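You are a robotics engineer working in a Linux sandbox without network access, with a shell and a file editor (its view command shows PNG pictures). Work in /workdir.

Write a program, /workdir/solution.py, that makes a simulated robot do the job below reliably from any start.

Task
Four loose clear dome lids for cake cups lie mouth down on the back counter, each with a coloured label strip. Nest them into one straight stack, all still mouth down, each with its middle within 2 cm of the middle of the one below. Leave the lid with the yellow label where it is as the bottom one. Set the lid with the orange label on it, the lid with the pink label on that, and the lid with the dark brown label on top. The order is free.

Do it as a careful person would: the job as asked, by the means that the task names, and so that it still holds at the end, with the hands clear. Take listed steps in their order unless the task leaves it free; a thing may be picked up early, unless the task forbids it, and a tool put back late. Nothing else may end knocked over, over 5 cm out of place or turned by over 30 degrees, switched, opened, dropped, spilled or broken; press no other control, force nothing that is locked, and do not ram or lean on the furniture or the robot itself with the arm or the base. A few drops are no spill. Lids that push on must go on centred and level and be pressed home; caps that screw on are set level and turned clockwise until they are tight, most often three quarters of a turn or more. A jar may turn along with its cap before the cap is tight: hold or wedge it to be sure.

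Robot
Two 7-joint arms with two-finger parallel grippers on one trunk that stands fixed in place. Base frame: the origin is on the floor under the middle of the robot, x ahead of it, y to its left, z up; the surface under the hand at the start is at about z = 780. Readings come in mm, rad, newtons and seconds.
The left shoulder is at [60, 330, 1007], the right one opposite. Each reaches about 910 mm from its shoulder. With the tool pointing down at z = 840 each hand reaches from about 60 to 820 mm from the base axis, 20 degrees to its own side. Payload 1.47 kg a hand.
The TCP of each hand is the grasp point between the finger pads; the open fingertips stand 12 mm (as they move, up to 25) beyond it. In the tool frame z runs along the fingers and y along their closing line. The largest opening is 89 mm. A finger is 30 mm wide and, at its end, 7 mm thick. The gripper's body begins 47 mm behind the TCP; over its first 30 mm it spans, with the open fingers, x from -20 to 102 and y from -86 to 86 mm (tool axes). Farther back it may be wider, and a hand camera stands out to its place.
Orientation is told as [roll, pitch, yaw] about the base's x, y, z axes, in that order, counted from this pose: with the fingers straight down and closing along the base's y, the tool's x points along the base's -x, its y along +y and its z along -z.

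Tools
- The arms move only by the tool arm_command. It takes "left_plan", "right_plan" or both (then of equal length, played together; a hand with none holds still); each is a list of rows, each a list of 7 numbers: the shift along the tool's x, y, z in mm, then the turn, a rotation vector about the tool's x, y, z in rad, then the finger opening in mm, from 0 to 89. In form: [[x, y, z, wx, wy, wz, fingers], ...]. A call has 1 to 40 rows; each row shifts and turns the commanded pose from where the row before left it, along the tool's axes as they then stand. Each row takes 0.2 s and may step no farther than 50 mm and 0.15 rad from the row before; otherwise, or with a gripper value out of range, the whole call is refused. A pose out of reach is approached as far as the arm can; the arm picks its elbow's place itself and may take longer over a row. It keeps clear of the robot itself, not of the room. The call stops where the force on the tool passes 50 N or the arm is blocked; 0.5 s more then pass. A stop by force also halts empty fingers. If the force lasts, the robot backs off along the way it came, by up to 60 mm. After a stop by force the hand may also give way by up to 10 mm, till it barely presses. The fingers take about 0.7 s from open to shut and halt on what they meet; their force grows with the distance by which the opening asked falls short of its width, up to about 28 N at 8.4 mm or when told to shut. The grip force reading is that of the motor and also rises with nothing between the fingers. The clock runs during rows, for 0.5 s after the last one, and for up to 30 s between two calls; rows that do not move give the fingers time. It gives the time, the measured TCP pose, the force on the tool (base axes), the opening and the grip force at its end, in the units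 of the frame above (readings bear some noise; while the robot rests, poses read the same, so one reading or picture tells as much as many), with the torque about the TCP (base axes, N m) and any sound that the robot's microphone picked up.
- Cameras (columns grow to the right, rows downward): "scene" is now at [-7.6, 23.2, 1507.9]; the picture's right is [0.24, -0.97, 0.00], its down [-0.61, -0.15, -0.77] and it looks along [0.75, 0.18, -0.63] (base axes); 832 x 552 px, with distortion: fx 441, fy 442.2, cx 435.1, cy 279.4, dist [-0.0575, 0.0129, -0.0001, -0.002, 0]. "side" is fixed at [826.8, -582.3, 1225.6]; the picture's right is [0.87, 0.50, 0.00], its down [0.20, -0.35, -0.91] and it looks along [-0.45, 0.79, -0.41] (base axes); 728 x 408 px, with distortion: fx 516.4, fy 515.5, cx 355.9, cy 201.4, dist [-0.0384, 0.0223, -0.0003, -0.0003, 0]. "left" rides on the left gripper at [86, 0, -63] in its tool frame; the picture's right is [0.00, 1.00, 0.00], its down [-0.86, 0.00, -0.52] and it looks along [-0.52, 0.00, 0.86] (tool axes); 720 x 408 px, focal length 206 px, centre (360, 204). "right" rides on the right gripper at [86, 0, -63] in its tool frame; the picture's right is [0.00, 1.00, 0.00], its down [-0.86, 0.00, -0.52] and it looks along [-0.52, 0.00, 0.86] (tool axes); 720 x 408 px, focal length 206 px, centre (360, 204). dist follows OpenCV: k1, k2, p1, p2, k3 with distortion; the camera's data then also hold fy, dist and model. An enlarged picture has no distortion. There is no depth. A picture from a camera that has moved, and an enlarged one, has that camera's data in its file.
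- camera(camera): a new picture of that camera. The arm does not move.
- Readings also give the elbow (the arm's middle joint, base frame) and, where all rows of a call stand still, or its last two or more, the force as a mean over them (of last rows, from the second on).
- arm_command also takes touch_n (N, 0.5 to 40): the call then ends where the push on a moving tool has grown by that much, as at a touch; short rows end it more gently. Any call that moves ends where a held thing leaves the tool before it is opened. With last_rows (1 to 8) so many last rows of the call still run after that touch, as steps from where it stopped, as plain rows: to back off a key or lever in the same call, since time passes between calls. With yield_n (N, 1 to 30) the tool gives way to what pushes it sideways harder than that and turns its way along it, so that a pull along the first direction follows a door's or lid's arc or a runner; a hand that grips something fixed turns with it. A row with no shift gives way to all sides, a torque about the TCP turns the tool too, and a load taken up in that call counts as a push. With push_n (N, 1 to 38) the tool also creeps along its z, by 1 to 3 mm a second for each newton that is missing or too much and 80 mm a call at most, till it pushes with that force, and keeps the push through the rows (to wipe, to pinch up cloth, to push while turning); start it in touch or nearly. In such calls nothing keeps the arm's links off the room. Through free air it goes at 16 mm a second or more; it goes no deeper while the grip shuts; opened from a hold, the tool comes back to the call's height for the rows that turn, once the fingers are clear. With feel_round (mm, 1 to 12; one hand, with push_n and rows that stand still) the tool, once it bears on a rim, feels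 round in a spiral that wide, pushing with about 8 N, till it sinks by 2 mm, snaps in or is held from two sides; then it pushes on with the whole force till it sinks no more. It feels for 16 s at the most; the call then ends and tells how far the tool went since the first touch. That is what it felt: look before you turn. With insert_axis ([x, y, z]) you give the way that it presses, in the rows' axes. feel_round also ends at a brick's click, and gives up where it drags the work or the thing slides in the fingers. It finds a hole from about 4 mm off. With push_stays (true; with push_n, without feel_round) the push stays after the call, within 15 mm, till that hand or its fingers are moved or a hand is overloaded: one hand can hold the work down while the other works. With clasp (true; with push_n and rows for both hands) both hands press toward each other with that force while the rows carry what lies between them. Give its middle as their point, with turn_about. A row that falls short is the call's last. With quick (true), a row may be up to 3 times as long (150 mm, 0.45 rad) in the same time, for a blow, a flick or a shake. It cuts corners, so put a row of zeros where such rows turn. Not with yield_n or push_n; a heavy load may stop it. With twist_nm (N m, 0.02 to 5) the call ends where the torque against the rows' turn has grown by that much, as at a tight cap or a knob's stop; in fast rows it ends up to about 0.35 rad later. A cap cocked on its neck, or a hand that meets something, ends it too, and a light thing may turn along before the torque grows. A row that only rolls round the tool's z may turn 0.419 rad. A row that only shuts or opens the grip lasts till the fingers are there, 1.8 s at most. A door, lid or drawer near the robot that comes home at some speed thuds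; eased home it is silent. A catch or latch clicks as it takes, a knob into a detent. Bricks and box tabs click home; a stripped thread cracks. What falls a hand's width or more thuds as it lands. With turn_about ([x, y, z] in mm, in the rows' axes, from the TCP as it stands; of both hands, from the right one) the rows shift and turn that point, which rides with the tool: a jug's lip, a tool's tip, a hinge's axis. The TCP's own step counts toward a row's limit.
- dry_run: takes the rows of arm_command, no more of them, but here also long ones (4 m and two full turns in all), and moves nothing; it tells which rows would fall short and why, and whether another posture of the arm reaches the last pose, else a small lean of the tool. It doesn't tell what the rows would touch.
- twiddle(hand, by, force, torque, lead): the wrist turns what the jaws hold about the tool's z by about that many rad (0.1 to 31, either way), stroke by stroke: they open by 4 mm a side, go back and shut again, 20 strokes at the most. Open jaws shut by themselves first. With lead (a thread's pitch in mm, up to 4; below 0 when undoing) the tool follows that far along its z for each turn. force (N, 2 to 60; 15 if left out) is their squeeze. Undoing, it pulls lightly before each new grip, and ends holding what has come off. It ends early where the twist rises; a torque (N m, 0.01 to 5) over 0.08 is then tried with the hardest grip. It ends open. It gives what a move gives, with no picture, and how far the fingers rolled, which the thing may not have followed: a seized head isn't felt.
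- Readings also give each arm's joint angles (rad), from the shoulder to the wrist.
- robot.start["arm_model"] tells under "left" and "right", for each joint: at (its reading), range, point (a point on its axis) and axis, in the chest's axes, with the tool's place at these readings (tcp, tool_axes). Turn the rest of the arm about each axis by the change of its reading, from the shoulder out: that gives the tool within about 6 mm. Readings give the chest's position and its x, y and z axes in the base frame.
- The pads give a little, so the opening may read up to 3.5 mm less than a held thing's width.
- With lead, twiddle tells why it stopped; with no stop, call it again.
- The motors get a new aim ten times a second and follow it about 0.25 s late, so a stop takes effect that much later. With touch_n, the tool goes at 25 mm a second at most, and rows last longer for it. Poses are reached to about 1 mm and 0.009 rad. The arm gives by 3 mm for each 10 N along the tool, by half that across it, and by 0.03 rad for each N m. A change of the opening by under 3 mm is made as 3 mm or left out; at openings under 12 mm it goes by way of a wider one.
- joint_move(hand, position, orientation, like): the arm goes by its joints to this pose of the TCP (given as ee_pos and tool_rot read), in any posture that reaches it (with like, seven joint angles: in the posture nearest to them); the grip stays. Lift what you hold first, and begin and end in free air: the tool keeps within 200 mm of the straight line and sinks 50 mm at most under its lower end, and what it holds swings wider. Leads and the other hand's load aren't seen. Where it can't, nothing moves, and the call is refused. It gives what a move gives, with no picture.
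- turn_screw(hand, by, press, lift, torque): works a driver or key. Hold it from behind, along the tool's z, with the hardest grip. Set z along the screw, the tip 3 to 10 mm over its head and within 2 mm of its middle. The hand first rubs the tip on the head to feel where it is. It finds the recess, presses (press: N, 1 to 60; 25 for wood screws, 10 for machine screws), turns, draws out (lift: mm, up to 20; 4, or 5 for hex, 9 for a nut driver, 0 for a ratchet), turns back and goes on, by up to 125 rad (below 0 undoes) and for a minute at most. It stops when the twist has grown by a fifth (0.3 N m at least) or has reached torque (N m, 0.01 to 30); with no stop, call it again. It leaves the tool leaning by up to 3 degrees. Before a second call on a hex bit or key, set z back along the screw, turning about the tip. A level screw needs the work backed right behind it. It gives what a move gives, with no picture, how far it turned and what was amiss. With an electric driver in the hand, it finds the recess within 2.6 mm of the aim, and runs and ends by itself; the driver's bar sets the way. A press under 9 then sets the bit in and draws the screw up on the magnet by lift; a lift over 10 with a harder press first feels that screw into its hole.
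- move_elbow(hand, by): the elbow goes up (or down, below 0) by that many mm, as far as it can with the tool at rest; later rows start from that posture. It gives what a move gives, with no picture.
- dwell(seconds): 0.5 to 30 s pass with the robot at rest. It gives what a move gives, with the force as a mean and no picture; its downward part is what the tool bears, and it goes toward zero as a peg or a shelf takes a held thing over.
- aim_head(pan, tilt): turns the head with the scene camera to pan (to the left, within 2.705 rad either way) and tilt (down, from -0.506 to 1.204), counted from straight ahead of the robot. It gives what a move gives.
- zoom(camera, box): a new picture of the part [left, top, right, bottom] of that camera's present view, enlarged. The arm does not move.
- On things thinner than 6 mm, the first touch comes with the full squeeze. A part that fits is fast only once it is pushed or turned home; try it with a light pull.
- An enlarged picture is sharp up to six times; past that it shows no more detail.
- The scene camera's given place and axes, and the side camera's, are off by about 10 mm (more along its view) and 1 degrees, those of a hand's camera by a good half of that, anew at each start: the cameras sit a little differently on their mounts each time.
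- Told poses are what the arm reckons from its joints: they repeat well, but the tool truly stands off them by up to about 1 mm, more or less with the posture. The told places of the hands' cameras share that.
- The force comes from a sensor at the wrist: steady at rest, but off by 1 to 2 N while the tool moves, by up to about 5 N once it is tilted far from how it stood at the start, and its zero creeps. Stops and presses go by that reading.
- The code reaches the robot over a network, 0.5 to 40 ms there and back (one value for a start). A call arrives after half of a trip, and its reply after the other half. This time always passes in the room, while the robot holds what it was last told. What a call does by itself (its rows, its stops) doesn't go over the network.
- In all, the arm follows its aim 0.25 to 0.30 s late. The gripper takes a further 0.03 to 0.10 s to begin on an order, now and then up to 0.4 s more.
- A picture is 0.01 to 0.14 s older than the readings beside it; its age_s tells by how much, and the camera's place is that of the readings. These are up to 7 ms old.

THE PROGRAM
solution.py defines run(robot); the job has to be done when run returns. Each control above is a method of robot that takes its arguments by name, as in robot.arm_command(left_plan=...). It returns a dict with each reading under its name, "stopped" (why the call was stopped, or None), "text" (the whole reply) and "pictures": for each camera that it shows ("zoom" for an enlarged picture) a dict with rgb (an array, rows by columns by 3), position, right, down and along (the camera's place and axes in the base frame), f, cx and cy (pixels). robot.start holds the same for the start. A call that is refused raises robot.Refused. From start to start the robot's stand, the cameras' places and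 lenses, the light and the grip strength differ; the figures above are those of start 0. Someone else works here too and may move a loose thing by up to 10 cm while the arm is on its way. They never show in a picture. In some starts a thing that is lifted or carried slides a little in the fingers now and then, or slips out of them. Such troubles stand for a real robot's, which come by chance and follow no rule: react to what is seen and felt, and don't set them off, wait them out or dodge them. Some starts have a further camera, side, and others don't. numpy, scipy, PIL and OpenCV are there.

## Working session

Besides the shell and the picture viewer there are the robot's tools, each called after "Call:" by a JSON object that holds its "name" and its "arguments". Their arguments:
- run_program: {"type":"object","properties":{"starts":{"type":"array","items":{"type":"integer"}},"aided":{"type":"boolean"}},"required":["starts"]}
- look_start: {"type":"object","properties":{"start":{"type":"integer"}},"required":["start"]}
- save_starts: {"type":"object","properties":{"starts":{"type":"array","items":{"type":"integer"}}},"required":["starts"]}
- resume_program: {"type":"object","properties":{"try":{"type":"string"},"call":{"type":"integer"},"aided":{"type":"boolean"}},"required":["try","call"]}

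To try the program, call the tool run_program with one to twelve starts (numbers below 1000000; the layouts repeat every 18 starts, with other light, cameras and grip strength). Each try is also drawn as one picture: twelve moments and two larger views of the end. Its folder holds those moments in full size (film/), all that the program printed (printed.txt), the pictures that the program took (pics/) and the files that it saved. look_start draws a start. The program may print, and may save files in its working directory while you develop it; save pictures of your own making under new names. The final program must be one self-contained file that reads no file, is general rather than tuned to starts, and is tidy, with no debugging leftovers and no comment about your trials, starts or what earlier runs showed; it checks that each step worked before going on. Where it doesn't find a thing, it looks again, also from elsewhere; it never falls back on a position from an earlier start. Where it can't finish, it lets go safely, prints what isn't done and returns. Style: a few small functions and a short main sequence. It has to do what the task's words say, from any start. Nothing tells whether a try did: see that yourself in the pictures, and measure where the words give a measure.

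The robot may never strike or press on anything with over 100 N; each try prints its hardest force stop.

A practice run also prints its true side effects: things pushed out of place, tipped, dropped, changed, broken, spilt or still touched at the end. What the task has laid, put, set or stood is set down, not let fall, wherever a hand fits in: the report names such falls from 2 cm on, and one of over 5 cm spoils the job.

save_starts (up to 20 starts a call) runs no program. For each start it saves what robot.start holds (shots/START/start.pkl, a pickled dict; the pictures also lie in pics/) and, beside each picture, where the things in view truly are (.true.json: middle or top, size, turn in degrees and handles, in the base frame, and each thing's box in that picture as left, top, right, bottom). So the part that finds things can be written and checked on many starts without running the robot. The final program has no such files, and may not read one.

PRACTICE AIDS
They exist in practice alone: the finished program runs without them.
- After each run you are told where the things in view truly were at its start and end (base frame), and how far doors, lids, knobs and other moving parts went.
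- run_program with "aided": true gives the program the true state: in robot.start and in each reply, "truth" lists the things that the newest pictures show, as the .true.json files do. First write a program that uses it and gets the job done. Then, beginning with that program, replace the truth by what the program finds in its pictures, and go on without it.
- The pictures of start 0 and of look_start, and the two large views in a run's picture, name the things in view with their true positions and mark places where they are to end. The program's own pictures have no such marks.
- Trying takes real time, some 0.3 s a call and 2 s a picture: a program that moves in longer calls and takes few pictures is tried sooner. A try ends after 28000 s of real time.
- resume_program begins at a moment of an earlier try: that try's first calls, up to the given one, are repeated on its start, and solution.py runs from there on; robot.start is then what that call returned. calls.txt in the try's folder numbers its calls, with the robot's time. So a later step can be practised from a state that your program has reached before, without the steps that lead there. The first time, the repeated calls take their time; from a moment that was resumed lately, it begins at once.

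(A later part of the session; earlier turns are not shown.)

Call:
{"name": "run_program", "arguments": {"starts": [314159,271828,161803,577215,693147,141421,173205,223606,466920,915965,828427,732050]}}

```text
start 314159: the program ran to its end; ended at 180 s after 173 calls; force stops 0; side effects: none; picture: runs/042_start314159/film.png
truly, at the start (base frame, mm): carrot dome lid middle [546.0, 216.0, 798.0], turned -90.0 degrees; confetti dome lid middle [544.0, 16.0, 798.0], turned -90.0 degrees; strawberries and cream dome lid middle [543.0, -184.0, 798.0], turned -90.0 degrees; smores dome lid middle [695.0, 116.0, 798.0], turned -90.0 degrees; top back counter drawer middle [637.0, 347.0, 674.0], slid to 0.0 (shut 0.0, open 475.0)
truly, at the end (base frame, mm): carrot dome lid middle [544.0, 17.0, 812.0], turned -91.0 degrees; confetti dome lid middle [544.0, 17.0, 798.0], turned -91.0 degrees; strawberries and cream dome lid middle [544.0, 17.0, 825.0], turned -91.0 degrees; smores dome lid middle [544.0, 17.0, 839.0], turned -91.0 degrees; top back counter drawer middle [637.0, 347.0, 674.0], slid to 0.0 (shut 0.0, open 475.0); teacher gift box middle [741.0, -566.0, 842.0], turned -90.0 degrees
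truly, parts that move: top back counter drawer slides from 0 (shut) to 475 (open) mm: 0 at the start, 0 to 0 on the way, 0 at the end; upper middle back counter drawer slides from 0 (shut) to 475 (open) mm: 0 at the start, 0 to 0 on the way, 0 at the end; lower middle back counter drawer slides from 0 (shut) to 475 (open) mm: 0 at the start, 0 to 0 on the way, 0 at the end; left gift cupboard door turns from 0 (shut) to 94 (open) degrees: 0 at the start, 0 to 0 on the way, 0 at the end
Setback: the left hand's move ended early: stopped in row 5 (left hand): the held thing left the tool; the commanded pose is now the measured one
Done: the lids are nested.

start 271828: the program ran to its end; ended at 155 s after 125 calls; force stops 0; side effects: none; picture: runs/042_start271828/film.png
truly, at the start (base frame, mm): carrot dome lid middle [490.0, 282.0, 798.0], turned -85.0 degrees; confetti dome lid middle [507.0, 83.0, 798.0], turned -85.0 degrees; strawberries and cream dome lid middle [525.0, -116.0, 798.0], turned -85.0 degrees; smores dome lid middle [648.0, 196.0, 798.0], turned -85.0 degrees; top back counter drawer middle [569.0, 421.0, 674.0], slid to 0.0 (shut 0.0, open 475.0); dotted jumbo gift mug middle [839.0, 302.0, 948.0], turned -120.0 degrees; dotted jumbo gift mug middle [840.0, 468.0, 948.0], turned -70.0 degrees
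truly, at the end (base frame, mm): carrot dome lid middle [508.0, 83.0, 812.0], turned -85.0 degrees; confetti dome lid middle [508.0, 83.0, 798.0], turned -85.0 degrees; strawberries and cream dome lid middle [508.0, 83.0, 825.0], turned -85.0 degrees; smores dome lid middle [508.0, 83.0, 839.0], turned -85.0 degrees; top back counter drawer middle [569.0, 421.0, 674.0], slid to 0.0 (shut 0.0, open 475.0); teacher gift box middle [757.0, -479.0, 842.0], turned -85.0 degrees
truly, parts that move: top back counter drawer slides from 0 (shut) to 475 (open) mm: 0 at the start, 0 to 0 on the way, 0 at the end; upper middle back counter drawer slides from 0 (shut) to 475 (open) mm: 0 at the start, 0 to 0 on the way, 0 at the end; lower middle back counter drawer slides from 0 (shut) to 475 (open) mm: 0 at the start, 0 to 0 on the way, 0 at the end; left gift cupboard door turns from 0 (shut) to 94 (open) degrees: 0 at the start, 0 to 0 on the way, 0 at the end
Done: the lids are nested.

start 161803: the program ran to its end; ended at 170 s after 152 calls; force stops 0; side effects: none; picture: runs/042_start161803/film.png
truly, at the start (base frame, mm): carrot dome lid middle [477.0, 222.0, 798.0], turned -85.0 degrees; confetti dome lid middle [492.0, 23.0, 798.0], turned -85.0 degrees; strawberries and cream dome lid middle [508.0, -176.0, 798.0], turned -85.0 degrees; smores dome lid middle [634.0, 134.0, 798.0], turned -85.0 degrees; top back counter drawer middle [556.0, 360.0, 674.0], slid to 0.0 (shut 0.0, open 475.0); dotted jumbo gift mug middle [826.0, 240.0, 948.0], turned -120.0 degrees
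truly, at the end (base frame, mm): carrot dome lid middle [492.0, 23.0, 812.0], turned -85.0 degrees; confetti dome lid middle [492.0, 23.0, 798.0], turned -85.0 degrees; strawberries and cream dome lid middle [492.0, 23.0, 825.0], turned -85.0 degrees; smores dome lid middle [492.0, 23.0, 839.0], turned -85.0 degrees; top back counter drawer middle [556.0, 360.0, 674.0], slid to 0.0 (shut 0.0, open 475.0); teacher gift box middle [738.0, -541.0, 842.0], turned -85.0 degrees; wide gift box middle [534.0, 773.0, 945.0], turned -81.0 degrees; dotted jumbo gift mug middle [828.0, 405.0, 948.0], turned -70.0 degrees
truly, parts that move: top back counter drawer slides from 0 (shut) to 475 (open) mm: 0 at the start, 0 to 0 on the way, 0 at the end; upper middle back counter drawer slides from 0 (shut) to 475 (open) mm: 0 at the start, 0 to 0 on the way, 0 at the end; lower middle back counter drawer slides from 0 (shut) to 475 (open) mm: 0 at the start, 0 to 0 on the way, 0 at the end; left gift cupboard door turns from 0 (shut) to 94 (open) degrees: 0 at the start, 0 to 0 on the way, 0 at the end
Setback: the right hand's move ended early: stopped in row 5 (right hand): the held thing left the tool; the commanded pose is now the measured one
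Done: the lids are nested.

start 577215: the program ran to its end; ended at 142 s after 125 calls; force stops 0; side effects: none; picture: runs/042_start577215/film.png
truly, at the start (base frame, mm): carrot dome lid middle [491.0, 185.0, 798.0], turned -90.0 degrees; confetti dome lid middle [490.0, -15.0, 798.0], turned -90.0 degrees; strawberries and cream dome lid middle [489.0, -215.0, 798.0], turned -90.0 degrees; smores dome lid middle [640.0, 84.0, 798.0], turned -90.0 degrees; top back counter drawer middle [582.0, 315.0, 674.0], slid to 0.0 (shut 0.0, open 475.0); dotted jumbo gift mug middle [840.0, 173.0, 948.0], turned -125.0 degrees
truly, at the end (base frame, mm): carrot dome lid middle [490.0, -15.0, 812.0], turned -90.0 degrees; confetti dome lid middle [490.0, -15.0, 798.0], turned -90.0 degrees; strawberries and cream dome lid middle [490.0, -15.0, 825.0], turned -90.0 degrees; smores dome lid middle [490.0, -15.0, 839.0], turned -90.0 degrees; top back counter drawer middle [582.0, 315.0, 674.0], slid to 0.0 (shut 0.0, open 475.0); teacher gift box middle [687.0, -598.0, 842.0], turned -90.0 degrees; wide gift box middle [593.0, 729.0, 945.0], turned -86.0 degrees
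truly, parts that move: top back counter drawer slides from 0 (shut) to 475 (open) mm: 0 at the start, 0 to 0 on the way, 0 at the end; upper middle back counter drawer slides from 0 (shut) to 475 (open) mm: 0 at the start, 0 to 0 on the way, 0 at the end; lower middle back counter drawer slides from 0 (shut) to 475 (open) mm: 0 at the start, 0 to 0 on the way, 0 at the end; left gift cupboard door turns from 0 (shut) to 94 (open) degrees: 0 at the start, 0 to 0 on the way, 0 at the end
Done: the lids are nested.

start 693147: the program ran to its end; ended at 138 s after 126 calls; force stops 0; side effects: none; picture: runs/042_start693147/film.png
truly, at the start (base frame, mm): carrot dome lid middle [565.0, 259.0, 798.0], turned -91.0 degrees; confetti dome lid middle [563.0, 59.0, 798.0], turned -91.0 degrees; strawberries and cream dome lid middle [561.0, -141.0, 798.0], turned -91.0 degrees; smores dome lid middle [714.0, 157.0, 798.0], turned -91.0 degrees
truly, at the end (base frame, mm): carrot dome lid middle [562.0, 59.0, 812.0], turned -91.0 degrees; confetti dome lid middle [562.0, 59.0, 798.0], turned -91.0 degrees; strawberries and cream dome lid middle [562.0, 59.0, 825.0], turned -91.0 degrees; smores dome lid middle [562.0, 59.0, 839.0], turned -91.0 degrees; teacher gift box middle [757.0, -524.0, 842.0], turned -91.0 degrees; top back counter drawer middle [656.0, 389.0, 674.0], slid to 0.0 (shut 0.0, open 475.0)
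truly, parts that move: top back counter drawer slides from 0 (shut) to 475 (open) mm: 0 at the start, 0 to 0 on the way, 0 at the end; upper middle back counter drawer slides from 0 (shut) to 475 (open) mm: 0 at the start, 0 to 0 on the way, 0 at the end; lower middle back counter drawer slides from 0 (shut) to 475 (open) mm: 0 at the start, 0 to 0 on the way, 0 at the end; left gift cupboard door turns from 0 (shut) to 94 (open) degrees: 0 at the start, 0 to 0 on the way, 0 at the end
Done: the lids are nested.

start 141421: the program ran to its end; ended at 139 s after 126 calls; force stops 0; side effects: none; picture: runs/042_start141421/film.png
truly, at the start (base frame, mm): carrot dome lid middle [511.0, 235.0, 798.0], turned -91.0 degrees; confetti dome lid middle [508.0, 35.0, 798.0], turned -91.0 degrees; strawberries and cream dome lid middle [505.0, -165.0, 798.0], turned -91.0 degrees; smores dome lid middle [660.0, 132.0, 798.0], turned -91.0 degrees; top back counter drawer middle [603.0, 364.0, 674.0], slid to 0.0 (shut 0.0, open 475.0); dotted jumbo gift mug middle [860.0, 219.0, 948.0], turned -126.0 degrees; dotted jumbo gift mug middle [878.0, 384.0, 948.0], turned -76.0 degrees
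truly, at the end (base frame, mm): carrot dome lid middle [508.0, 34.0, 812.0], turned -91.0 degrees; confetti dome lid middle [508.0, 34.0, 798.0], turned -91.0 degrees; strawberries and cream dome lid middle [508.0, 34.0, 825.0], turned -91.0 degrees; smores dome lid middle [508.0, 34.0, 839.0], turned -91.0 degrees; teacher gift box middle [700.0, -549.0, 842.0], turned -91.0 degrees; top back counter drawer middle [603.0, 364.0, 674.0], slid to 0.0 (shut 0.0, open 475.0)
truly, parts that move: top back counter drawer slides from 0 (shut) to 475 (open) mm: 0 at the start, 0 to 0 on the way, 0 at the end; upper middle back counter drawer slides from 0 (shut) to 475 (open) mm: 0 at the start, 0 to 0 on the way, 0 at the end; lower middle back counter drawer slides from 0 (shut) to 475 (open) mm: 0 at the start, 0 to 0 on the way, 0 at the end; left gift cupboard door turns from 0 (shut) to 94 (open) degrees: 0 at the start, 0 to 0 on the way, 0 at the end
Done: the lids are nested.

start 173205: the program ran to its end; ended at 135 s after 125 calls; force stops 0; side effects: none; picture: runs/042_start173205/film.png
truly, at the start (base frame, mm): carrot dome lid middle [491.0, 185.0, 798.0], turned -90.0 degrees; confetti dome lid middle [490.0, -15.0, 798.0], turned -90.0 degrees; strawberries and cream dome lid middle [489.0, -215.0, 798.0], turned -90.0 degrees; smores dome lid middle [640.0, 84.0, 798.0], turned -90.0 degrees; top back counter drawer middle [582.0, 315.0, 674.0], slid to 0.0 (shut 0.0, open 475.0); dotted jumbo gift mug middle [840.0, 173.0, 948.0], turned -125.0 degrees; dotted jumbo gift mug middle [856.0, 338.0, 948.0], turned -75.0 degrees; dotted jumbo gift mug middle [846.0, -68.0, 948.0], turned -100.0 degrees; dotted jumbo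 gift mug middle [855.0, -322.0, 948.0], turned -70.0 degrees
truly, at the end (base frame, mm): carrot dome lid middle [490.0, -15.0, 812.0], turned -90.0 degrees; confetti dome lid middle [490.0, -15.0, 798.0], turned -90.0 degrees; strawberries and cream dome lid middle [490.0, -15.0, 825.0], turned -90.0 degrees; smores dome lid middle [490.0, -15.0, 839.0], turned -90.0 degrees; top back counter drawer middle [582.0, 315.0, 674.0], slid to 0.0 (shut 0.0, open 475.0); teacher gift box middle [687.0, -598.0, 842.0], turned -90.0 degrees; wide gift box middle [593.0, 729.0, 945.0], turned -86.0 degrees
truly, parts that move: top back counter drawer slides from 0 (shut) to 475 (open) mm: 0 at the start, 0 to 0 on the way, 0 at the end; upper middle back counter drawer slides from 0 (shut) to 475 (open) mm: 0 at the start, 0 to 0 on the way, 0 at the end; lower middle back counter drawer slides from 0 (shut) to 475 (open) mm: 0 at the start, 0 to 0 on the way, 0 at the end; left gift cupboard door turns from 0 (shut) to 94 (open) degrees: 0 at the start, 0 to 0 on the way, 0 at the end
Done: the lids are nested.

start 223606: the program ran to its end; ended at 142 s after 125 calls; force stops 0; side effects: none; picture: runs/042_start223606/film.png
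truly, at the start (base frame, mm): carrot dome lid middle [490.0, 282.0, 798.0], turned -85.0 degrees; confetti dome lid middle [507.0, 83.0, 798.0], turned -85.0 degrees; strawberries and cream dome lid middle [525.0, -116.0, 798.0], turned -85.0 degrees; smores dome lid middle [648.0, 196.0, 798.0], turned -85.0 degrees; top back counter drawer middle [569.0, 421.0, 674.0], slid to 0.0 (shut 0.0, open 475.0); dotted jumbo gift mug middle [839.0, 302.0, 948.0], turned -120.0 degrees
truly, at the end (base frame, mm): carrot dome lid middle [507.0, 83.0, 812.0], turned -85.0 degrees; confetti dome lid middle [507.0, 83.0, 798.0], turned -85.0 degrees; strawberries and cream dome lid middle [507.0, 83.0, 825.0], turned -85.0 degrees; smores dome lid middle [507.0, 83.0, 839.0], turned -85.0 degrees; top back counter drawer middle [569.0, 421.0, 674.0], slid to 0.0 (shut 0.0, open 475.0); teacher gift box middle [757.0, -479.0, 842.0], turned -85.0 degrees
truly, parts that move: top back counter drawer slides from 0 (shut) to 475 (open) mm: 0 at the start, 0 to 0 on the way, 0 at the end; upper middle back counter drawer slides from 0 (shut) to 475 (open) mm: 0 at the start, 0 to 0 on the way, 0 at the end; lower middle back counter drawer slides from 0 (shut) to 475 (open) mm: 0 at the start, 0 to 0 on the way, 0 at the end; left gift cupboard door turns from 0 (shut) to 94 (open) degrees: 0 at the start, 0 to 0 on the way, 0 at the end
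Done: the lids are nested.

start 466920: the program ran to its end; ended at 176 s after 158 calls; force stops 0; side effects: none; picture: runs/042_start466920/film.png
truly, at the start (base frame, mm): carrot dome lid middle [538.0, 284.0, 798.0], turned -88.0 degrees; confetti dome lid middle [546.0, 84.0, 798.0], turned -88.0 degrees; strawberries and cream dome lid middle [553.0, -116.0, 798.0], turned -88.0 degrees; smores dome lid middle [692.0, 190.0, 798.0], turned -88.0 degrees; top back counter drawer middle [624.0, 418.0, 674.0], slid to 0.0 (shut 0.0, open 475.0)
truly, at the end (base frame, mm): carrot dome lid middle [546.0, 84.0, 812.0], turned -88.0 degrees; confetti dome lid middle [546.0, 84.0, 798.0], turned -88.0 degrees; strawberries and cream dome lid middle [546.0, 84.0, 825.0], turned -88.0 degrees; smores dome lid middle [546.0, 84.0, 839.0], turned -88.0 degrees; top back counter drawer middle [624.0, 418.0, 674.0], slid to 0.0 (shut 0.0, open 475.0); teacher gift box middle [766.0, -489.0, 842.0], turned -88.0 degrees
truly, parts that move: top back counter drawer slides from 0 (shut) to 475 (open) mm: 0 at the start, 0 to 0 on the way, 0 at the end; upper middle back counter drawer slides from 0 (shut) to 475 (open) mm: 0 at the start, 0 to 0 on the way, 0 at the end; lower middle back counter drawer slides from 0 (shut) to 475 (open) mm: 0 at the start, 0 to 0 on the way, 0 at the end; left gift cupboard door turns from 0 (shut) to 94 (open) degrees: 0 at the start, 0 to 0 on the way, 0 at the end
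Setback: the right hand's move ended early: stopped in row 5 (right hand): the held thing left the tool; the commanded pose is now the measured one
Done: the lids are nested.

start 915965: the program ran to its end; ended at 147 s after 125 calls; force stops 0; side effects: none; picture: runs/042_start915965/film.png
truly, at the start (base frame, mm): carrot dome lid middle [511.0, 302.0, 798.0], turned -84.0 degrees; confetti dome lid middle [533.0, 104.0, 798.0], turned -84.0 degrees; strawberries and cream dome lid middle [555.0, -95.0, 798.0], turned -84.0 degrees; smores dome lid middle [671.0, 219.0, 798.0], turned -84.0 degrees; top back counter drawer middle [587.0, 442.0, 674.0], slid to 0.0 (shut 0.0, open 475.0); dotted jumbo gift mug middle [860.0, 331.0, 948.0], turned -119.0 degrees; dotted jumbo gift mug middle [857.0, 496.0, 948.0], turned -69.0 degrees
truly, at the end (base frame, mm): carrot dome lid middle [533.0, 104.0, 812.0], turned -84.0 degrees; confetti dome lid middle [533.0, 104.0, 798.0], turned -84.0 degrees; strawberries and cream dome lid middle [533.0, 104.0, 825.0], turned -84.0 degrees; smores dome lid middle [533.0, 104.0, 839.0], turned -84.0 degrees; top back counter drawer middle [587.0, 442.0, 674.0], slid to 0.0 (shut 0.0, open 475.0); teacher gift box middle [796.0, -452.0, 842.0], turned -84.0 degrees
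truly, parts that move: top back counter drawer slides from 0 (shut) to 475 (open) mm: 0 at the start, 0 to 0 on the way, 0 at the end; upper middle back counter drawer slides from 0 (shut) to 475 (open) mm: 0 at the start, 0 to 0 on the way, 0 at the end; lower middle back counter drawer slides from 0 (shut) to 475 (open) mm: 0 at the start, 0 to 0 on the way, 0 at the end; left gift cupboard door turns from 0 (shut) to 94 (open) degrees: 0 at the start, 0 to 0 on the way, 0 at the end
Done: the lids are nested.

start 828427: the program ran to its end; ended at 154 s after 136 calls; force stops 0; side effects: none; picture: runs/042_start828427/film.png
truly, at the start (base frame, mm): carrot dome lid middle [511.0, 235.0, 798.0], turned -91.0 degrees; confetti dome lid middle [508.0, 35.0, 798.0], turned -91.0 degrees; strawberries and cream dome lid middle [505.0, -165.0, 798.0], turned -91.0 degrees; smores dome lid middle [660.0, 132.0, 798.0], turned -91.0 degrees; dotted jumbo gift mug middle [870.0, -275.0, 948.0], turned -71.0 degrees
truly, at the end (base frame, mm): carrot dome lid middle [508.0, 37.0, 812.0], turned -91.0 degrees; confetti dome lid middle [508.0, 37.0, 798.0], turned -91.0 degrees; strawberries and cream dome lid middle [508.0, 37.0, 825.0], turned -91.0 degrees; smores dome lid middle [508.0, 37.0, 839.0], turned -91.0 degrees; teacher gift box middle [700.0, -549.0, 842.0], turned -91.0 degrees; top back counter drawer middle [603.0, 364.0, 674.0], slid to 0.0 (shut 0.0, open 475.0)
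truly, parts that move: top back counter drawer slides from 0 (shut) to 475 (open) mm: 0 at the start, 0 to 0 on the way, 0 at the end; upper middle back counter drawer slides from 0 (shut) to 475 (open) mm: 0 at the start, 0 to 0 on the way, 0 at the end; lower middle back counter drawer slides from 0 (shut) to 475 (open) mm: 0 at the start, 0 to 0 on the way, 0 at the end; left gift cupboard door turns from 0 (shut) to 94 (open) degrees: 0 at the start, 0 to 0 on the way, 0 at the end
Done: the lids are nested.

start 732050: the program ran to its end; ended at 143 s after 125 calls; force stops 0; side effects: none; picture: runs/042_start732050/film.png
truly, at the start (base frame, mm): carrot dome lid middle [492.0, 242.0, 798.0], turned -89.0 degrees; confetti dome lid middle [497.0, 42.0, 798.0], turned -89.0 degrees; strawberries and cream dome lid middle [501.0, -158.0, 798.0], turned -89.0 degrees; smores dome lid middle [645.0, 146.0, 798.0], turned -89.0 degrees
truly, at the end (base frame, mm): carrot dome lid middle [497.0, 42.0, 812.0], turned -89.0 degrees; confetti dome lid middle [497.0, 42.0, 798.0], turned -89.0 degrees; strawberries and cream dome lid middle [497.0, 42.0, 825.0], turned -89.0 degrees; smores dome lid middle [497.0, 42.0, 839.0], turned -89.0 degrees; top back counter drawer middle [580.0, 375.0, 674.0], slid to 0.0 (shut 0.0, open 475.0); teacher gift box middle [709.0, -534.0, 842.0], turned -89.0 degrees
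truly, parts that move: top back counter drawer slides from 0 (shut) to 475 (open) mm: 0 at the start, 0 to 0 on the way, 0 at the end; upper middle back counter drawer slides from 0 (shut) to 475 (open) mm: 0 at the start, 0 to 0 on the way, 0 at the end; lower middle back counter drawer slides from 0 (shut) to 475 (open) mm: 0 at the start, 0 to 0 on the way, 0 at the end; left gift cupboard door turns from 0 (shut) to 94 (open) degrees: 0 at the start, 0 to 0 on the way, 0 at the end
Done: the lids are nested.
```

```bash
cd /workdir && md5sum solution.py runs/041_start120/solution.py runs/042_start732050/solution.py && grep -n "truth\|open(\|pickle\|_FAULT" solution.py; python - <<'E'
import glob
from PIL import Image
D=sorted(glob.glob('runs/042_*'))
im=Image.new('RGB',(4*360,3*204))
for i,d in enumerate(D):
    f=sorted(glob.glob(d+'/pics/*zoom.png'))[-1]
    im.paste(Image.open(f).convert('RGB').resize((360,204)),(i%4*360,i//4*204))
im.save('/tmp/ends.png')
for s in (828427,732050): print(s,''.join(l.split()[-1][0] if 'aim' not in l else '|' for l in open(f'runs/042_start{s}/calls.txt') if l[0].isdigit()))
E
sed -n 1,100p solution.py
```

```text
da795504c555e45d4f598bd51178955f  solution.py
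da795504c555e45d4f598bd51178955f  runs/041_start120/solution.py
da795504c555e45d4f598bd51178955f  runs/042_start732050/solution.py
828427 jj|z|zjazazazazazazazaaaaaaaaazzaaaaaaaazazaaaaaaaazazaj|zjazazazazazazazaaaaaaaaazzaaaaaaaazazaj|zjazazazazazazaaaaaaaaazzaaaaaaaazazaj
732050 jj|z|zjazazazazazazazaaaaaaaaazzaaaaaaaazazaj|zjazazazazazazazaaaaaaaaazzaaaaaaaazazaj|zjazazazazazazaaaaaaaaazzaaaaaaaazazaj
"""Nest four clear dome lids into one stack.

A lid is located by fitting the outline of its label strip to pictures. It is wider than the
jaws, so it is held by the low round boss on its top. Lengths are in mm, in the base frame.
"""
from contextlib import suppress
from itertools import product
from typing import NamedTuple

import cv2
import numpy as np
from scipy import ndimage
from scipy.optimize import least_squares
from scipy.spatial.transform import Rotation

ORDER = ("yellow", "orange", "pink", "brown")  # bottom to top
# Per label: hue range (degrees, 0 is red, 90 yellow), least strength, brightness range.
LABEL_TONES = {"yellow": ((72, 105), 0.17, (-2.0, 1.0)), "orange": ((25, 75), 0.40, (-0.7, 1.0)),
               "pink": ((-40, 7), 0.085, (-0.9, 1.0)), "brown": ((8, 32), 0.14, (-2.0, -0.25))}
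BURNT_OUT = 250  # pixel values above this are clipped
# The label's course down the dome, as (distance from the lid's axis, height over its rim).
LABEL_COURSE = np.array([(21.0, 37.0), (28.5, 37.0), (35.8, 29.5), (42.9, 21.7), (47.0, 13.3),
                         (50.0, 2.2), (55.8, 0.3)])
LABEL_HALF_WIDTH, LABEL_MIDDLE = 7.1, (-38.0, 0.0, 22.2)
LID_WIDTH, LID_HEIGHT = 111.0, 37.0
BOSS_RADIUS = 29.0
HOLD = 55.0  # from a lid's rim up to the TCP when the fingertips are at the foot of the boss
NEST_STEP = 13.5  # a nested lid stands this much above the one below it
SQUEEZE = np.array([1.02, 0.88, 1.0])  # how a lid gives between the fingers
COUNTER = np.array([570.0, 0.0, 780.0])  # the middle of the top in front of the robot

OPEN, LOOSE, GRIP, FEEL, SHUT = 78.0, 54.0, 47.0, 40.0, 0.0  # finger openings
UP = np.array([0.0, 0.0, 1.0])
TOOL_DOWN = np.diag([-1.0, 1.0, -1.0])
FOLDED = [0.7, -0.7, -0.7, 2.4, -0.45, 1.35, -2.9]  # joint angles for waiting at the side
LEANING = [0.8, 0.45, -0.4, 1.8, 0.2, 1.0, -2.7]  # and for reaching far over the counter
LOOK_Z, HIGH_Z = 905.0, 950.0
# Parts of a hand camera's view.
WIDE_BOX, HELD_BOX = (0, 0, 720, 408), (120, 50, 600, 322)
CLOSE_BOX, FINGER_BOX = (200, 80, 520, 261), (180, 101, 540, 305)
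BOX_RIGHT = np.array([1, 0, 1, 0])


class Patch(NamedTuple):
    picture: dict
    mask: np.ndarray  # the pixels that may be a label
    middle: np.ndarray  # its rough place


class Lid(NamedTuple):
    pos: np.ndarray  # the middle of its rim
    lean: np.ndarray  # the rotation from upright to its axis
    yaw: float  # its turn about that axis
    match: float  # how well its label fits the pictures, from 0 to 1

    @property
    def axis(self):
        return self.lean[:, 2]

    @property
    def tilt(self):
        return np.degrees(np.arccos(self.axis[2]))

    @property
    def level(self):
        return self.tilt < 5.5

    def lies_level_at(self, rim_z):
        return self.level and abs(self.pos[2] - rim_z) < 0.7 * NEST_STEP


class Stack:
    """What is known of the stack: the middle of its lowest rim, and how many lids it has."""

    def __init__(self):
        self.base, self.count = None, 1

    top = property(lambda self: self.base + (self.count - 1) * NEST_STEP * UP)
    seat = property(lambda self: self.base + self.count * NEST_STEP * UP)
    top_colour = property(lambda self: ORDER[self.count - 1])
    next_colour = property(lambda self: ORDER[self.count])

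    def bears(self, lid):
        return apart(lid.pos, self.base) < LID_WIDTH - 9


class Setback(Exception):
    """A step did not work out."""


def apart(a, b):
    """The distance between two places, seen from above."""
    return np.hypot(a[0] - b[0], a[1] - b[1])


def rotation(x, y, z):
    return cv2.Rodrigues(np.array([x, y, z], float))[0]


# ---------------------------------------------------------------- seeing
```

View /tmp/ends.png

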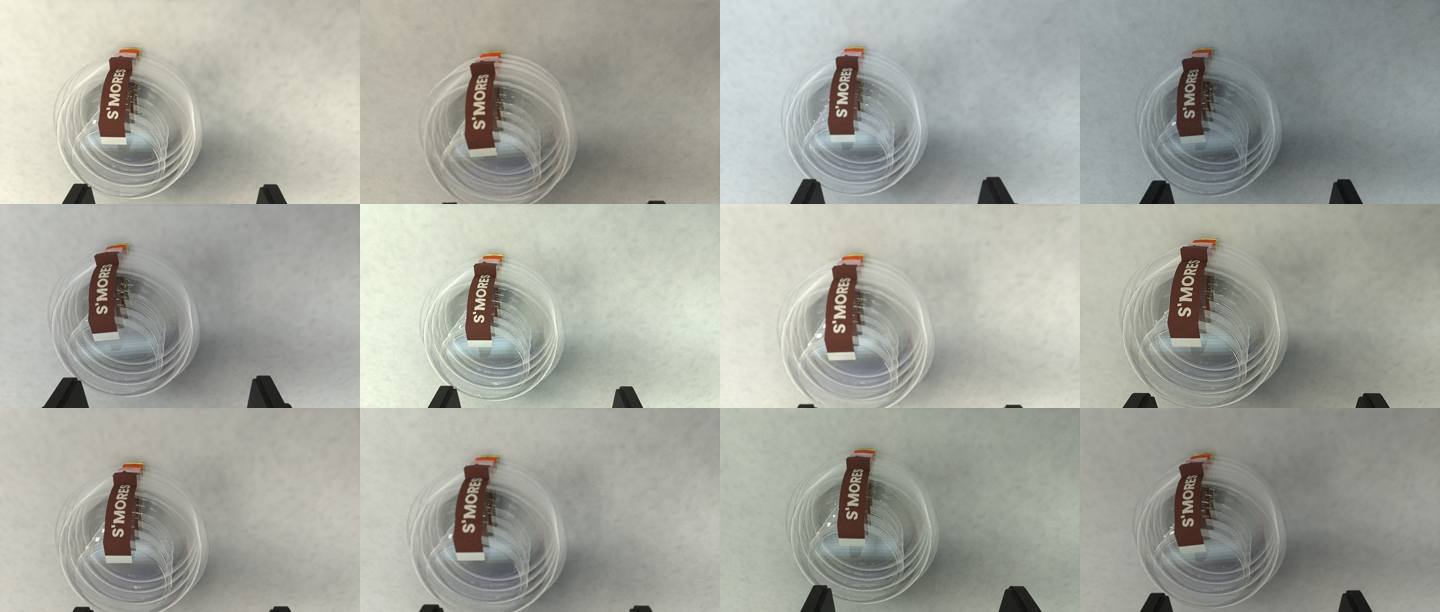

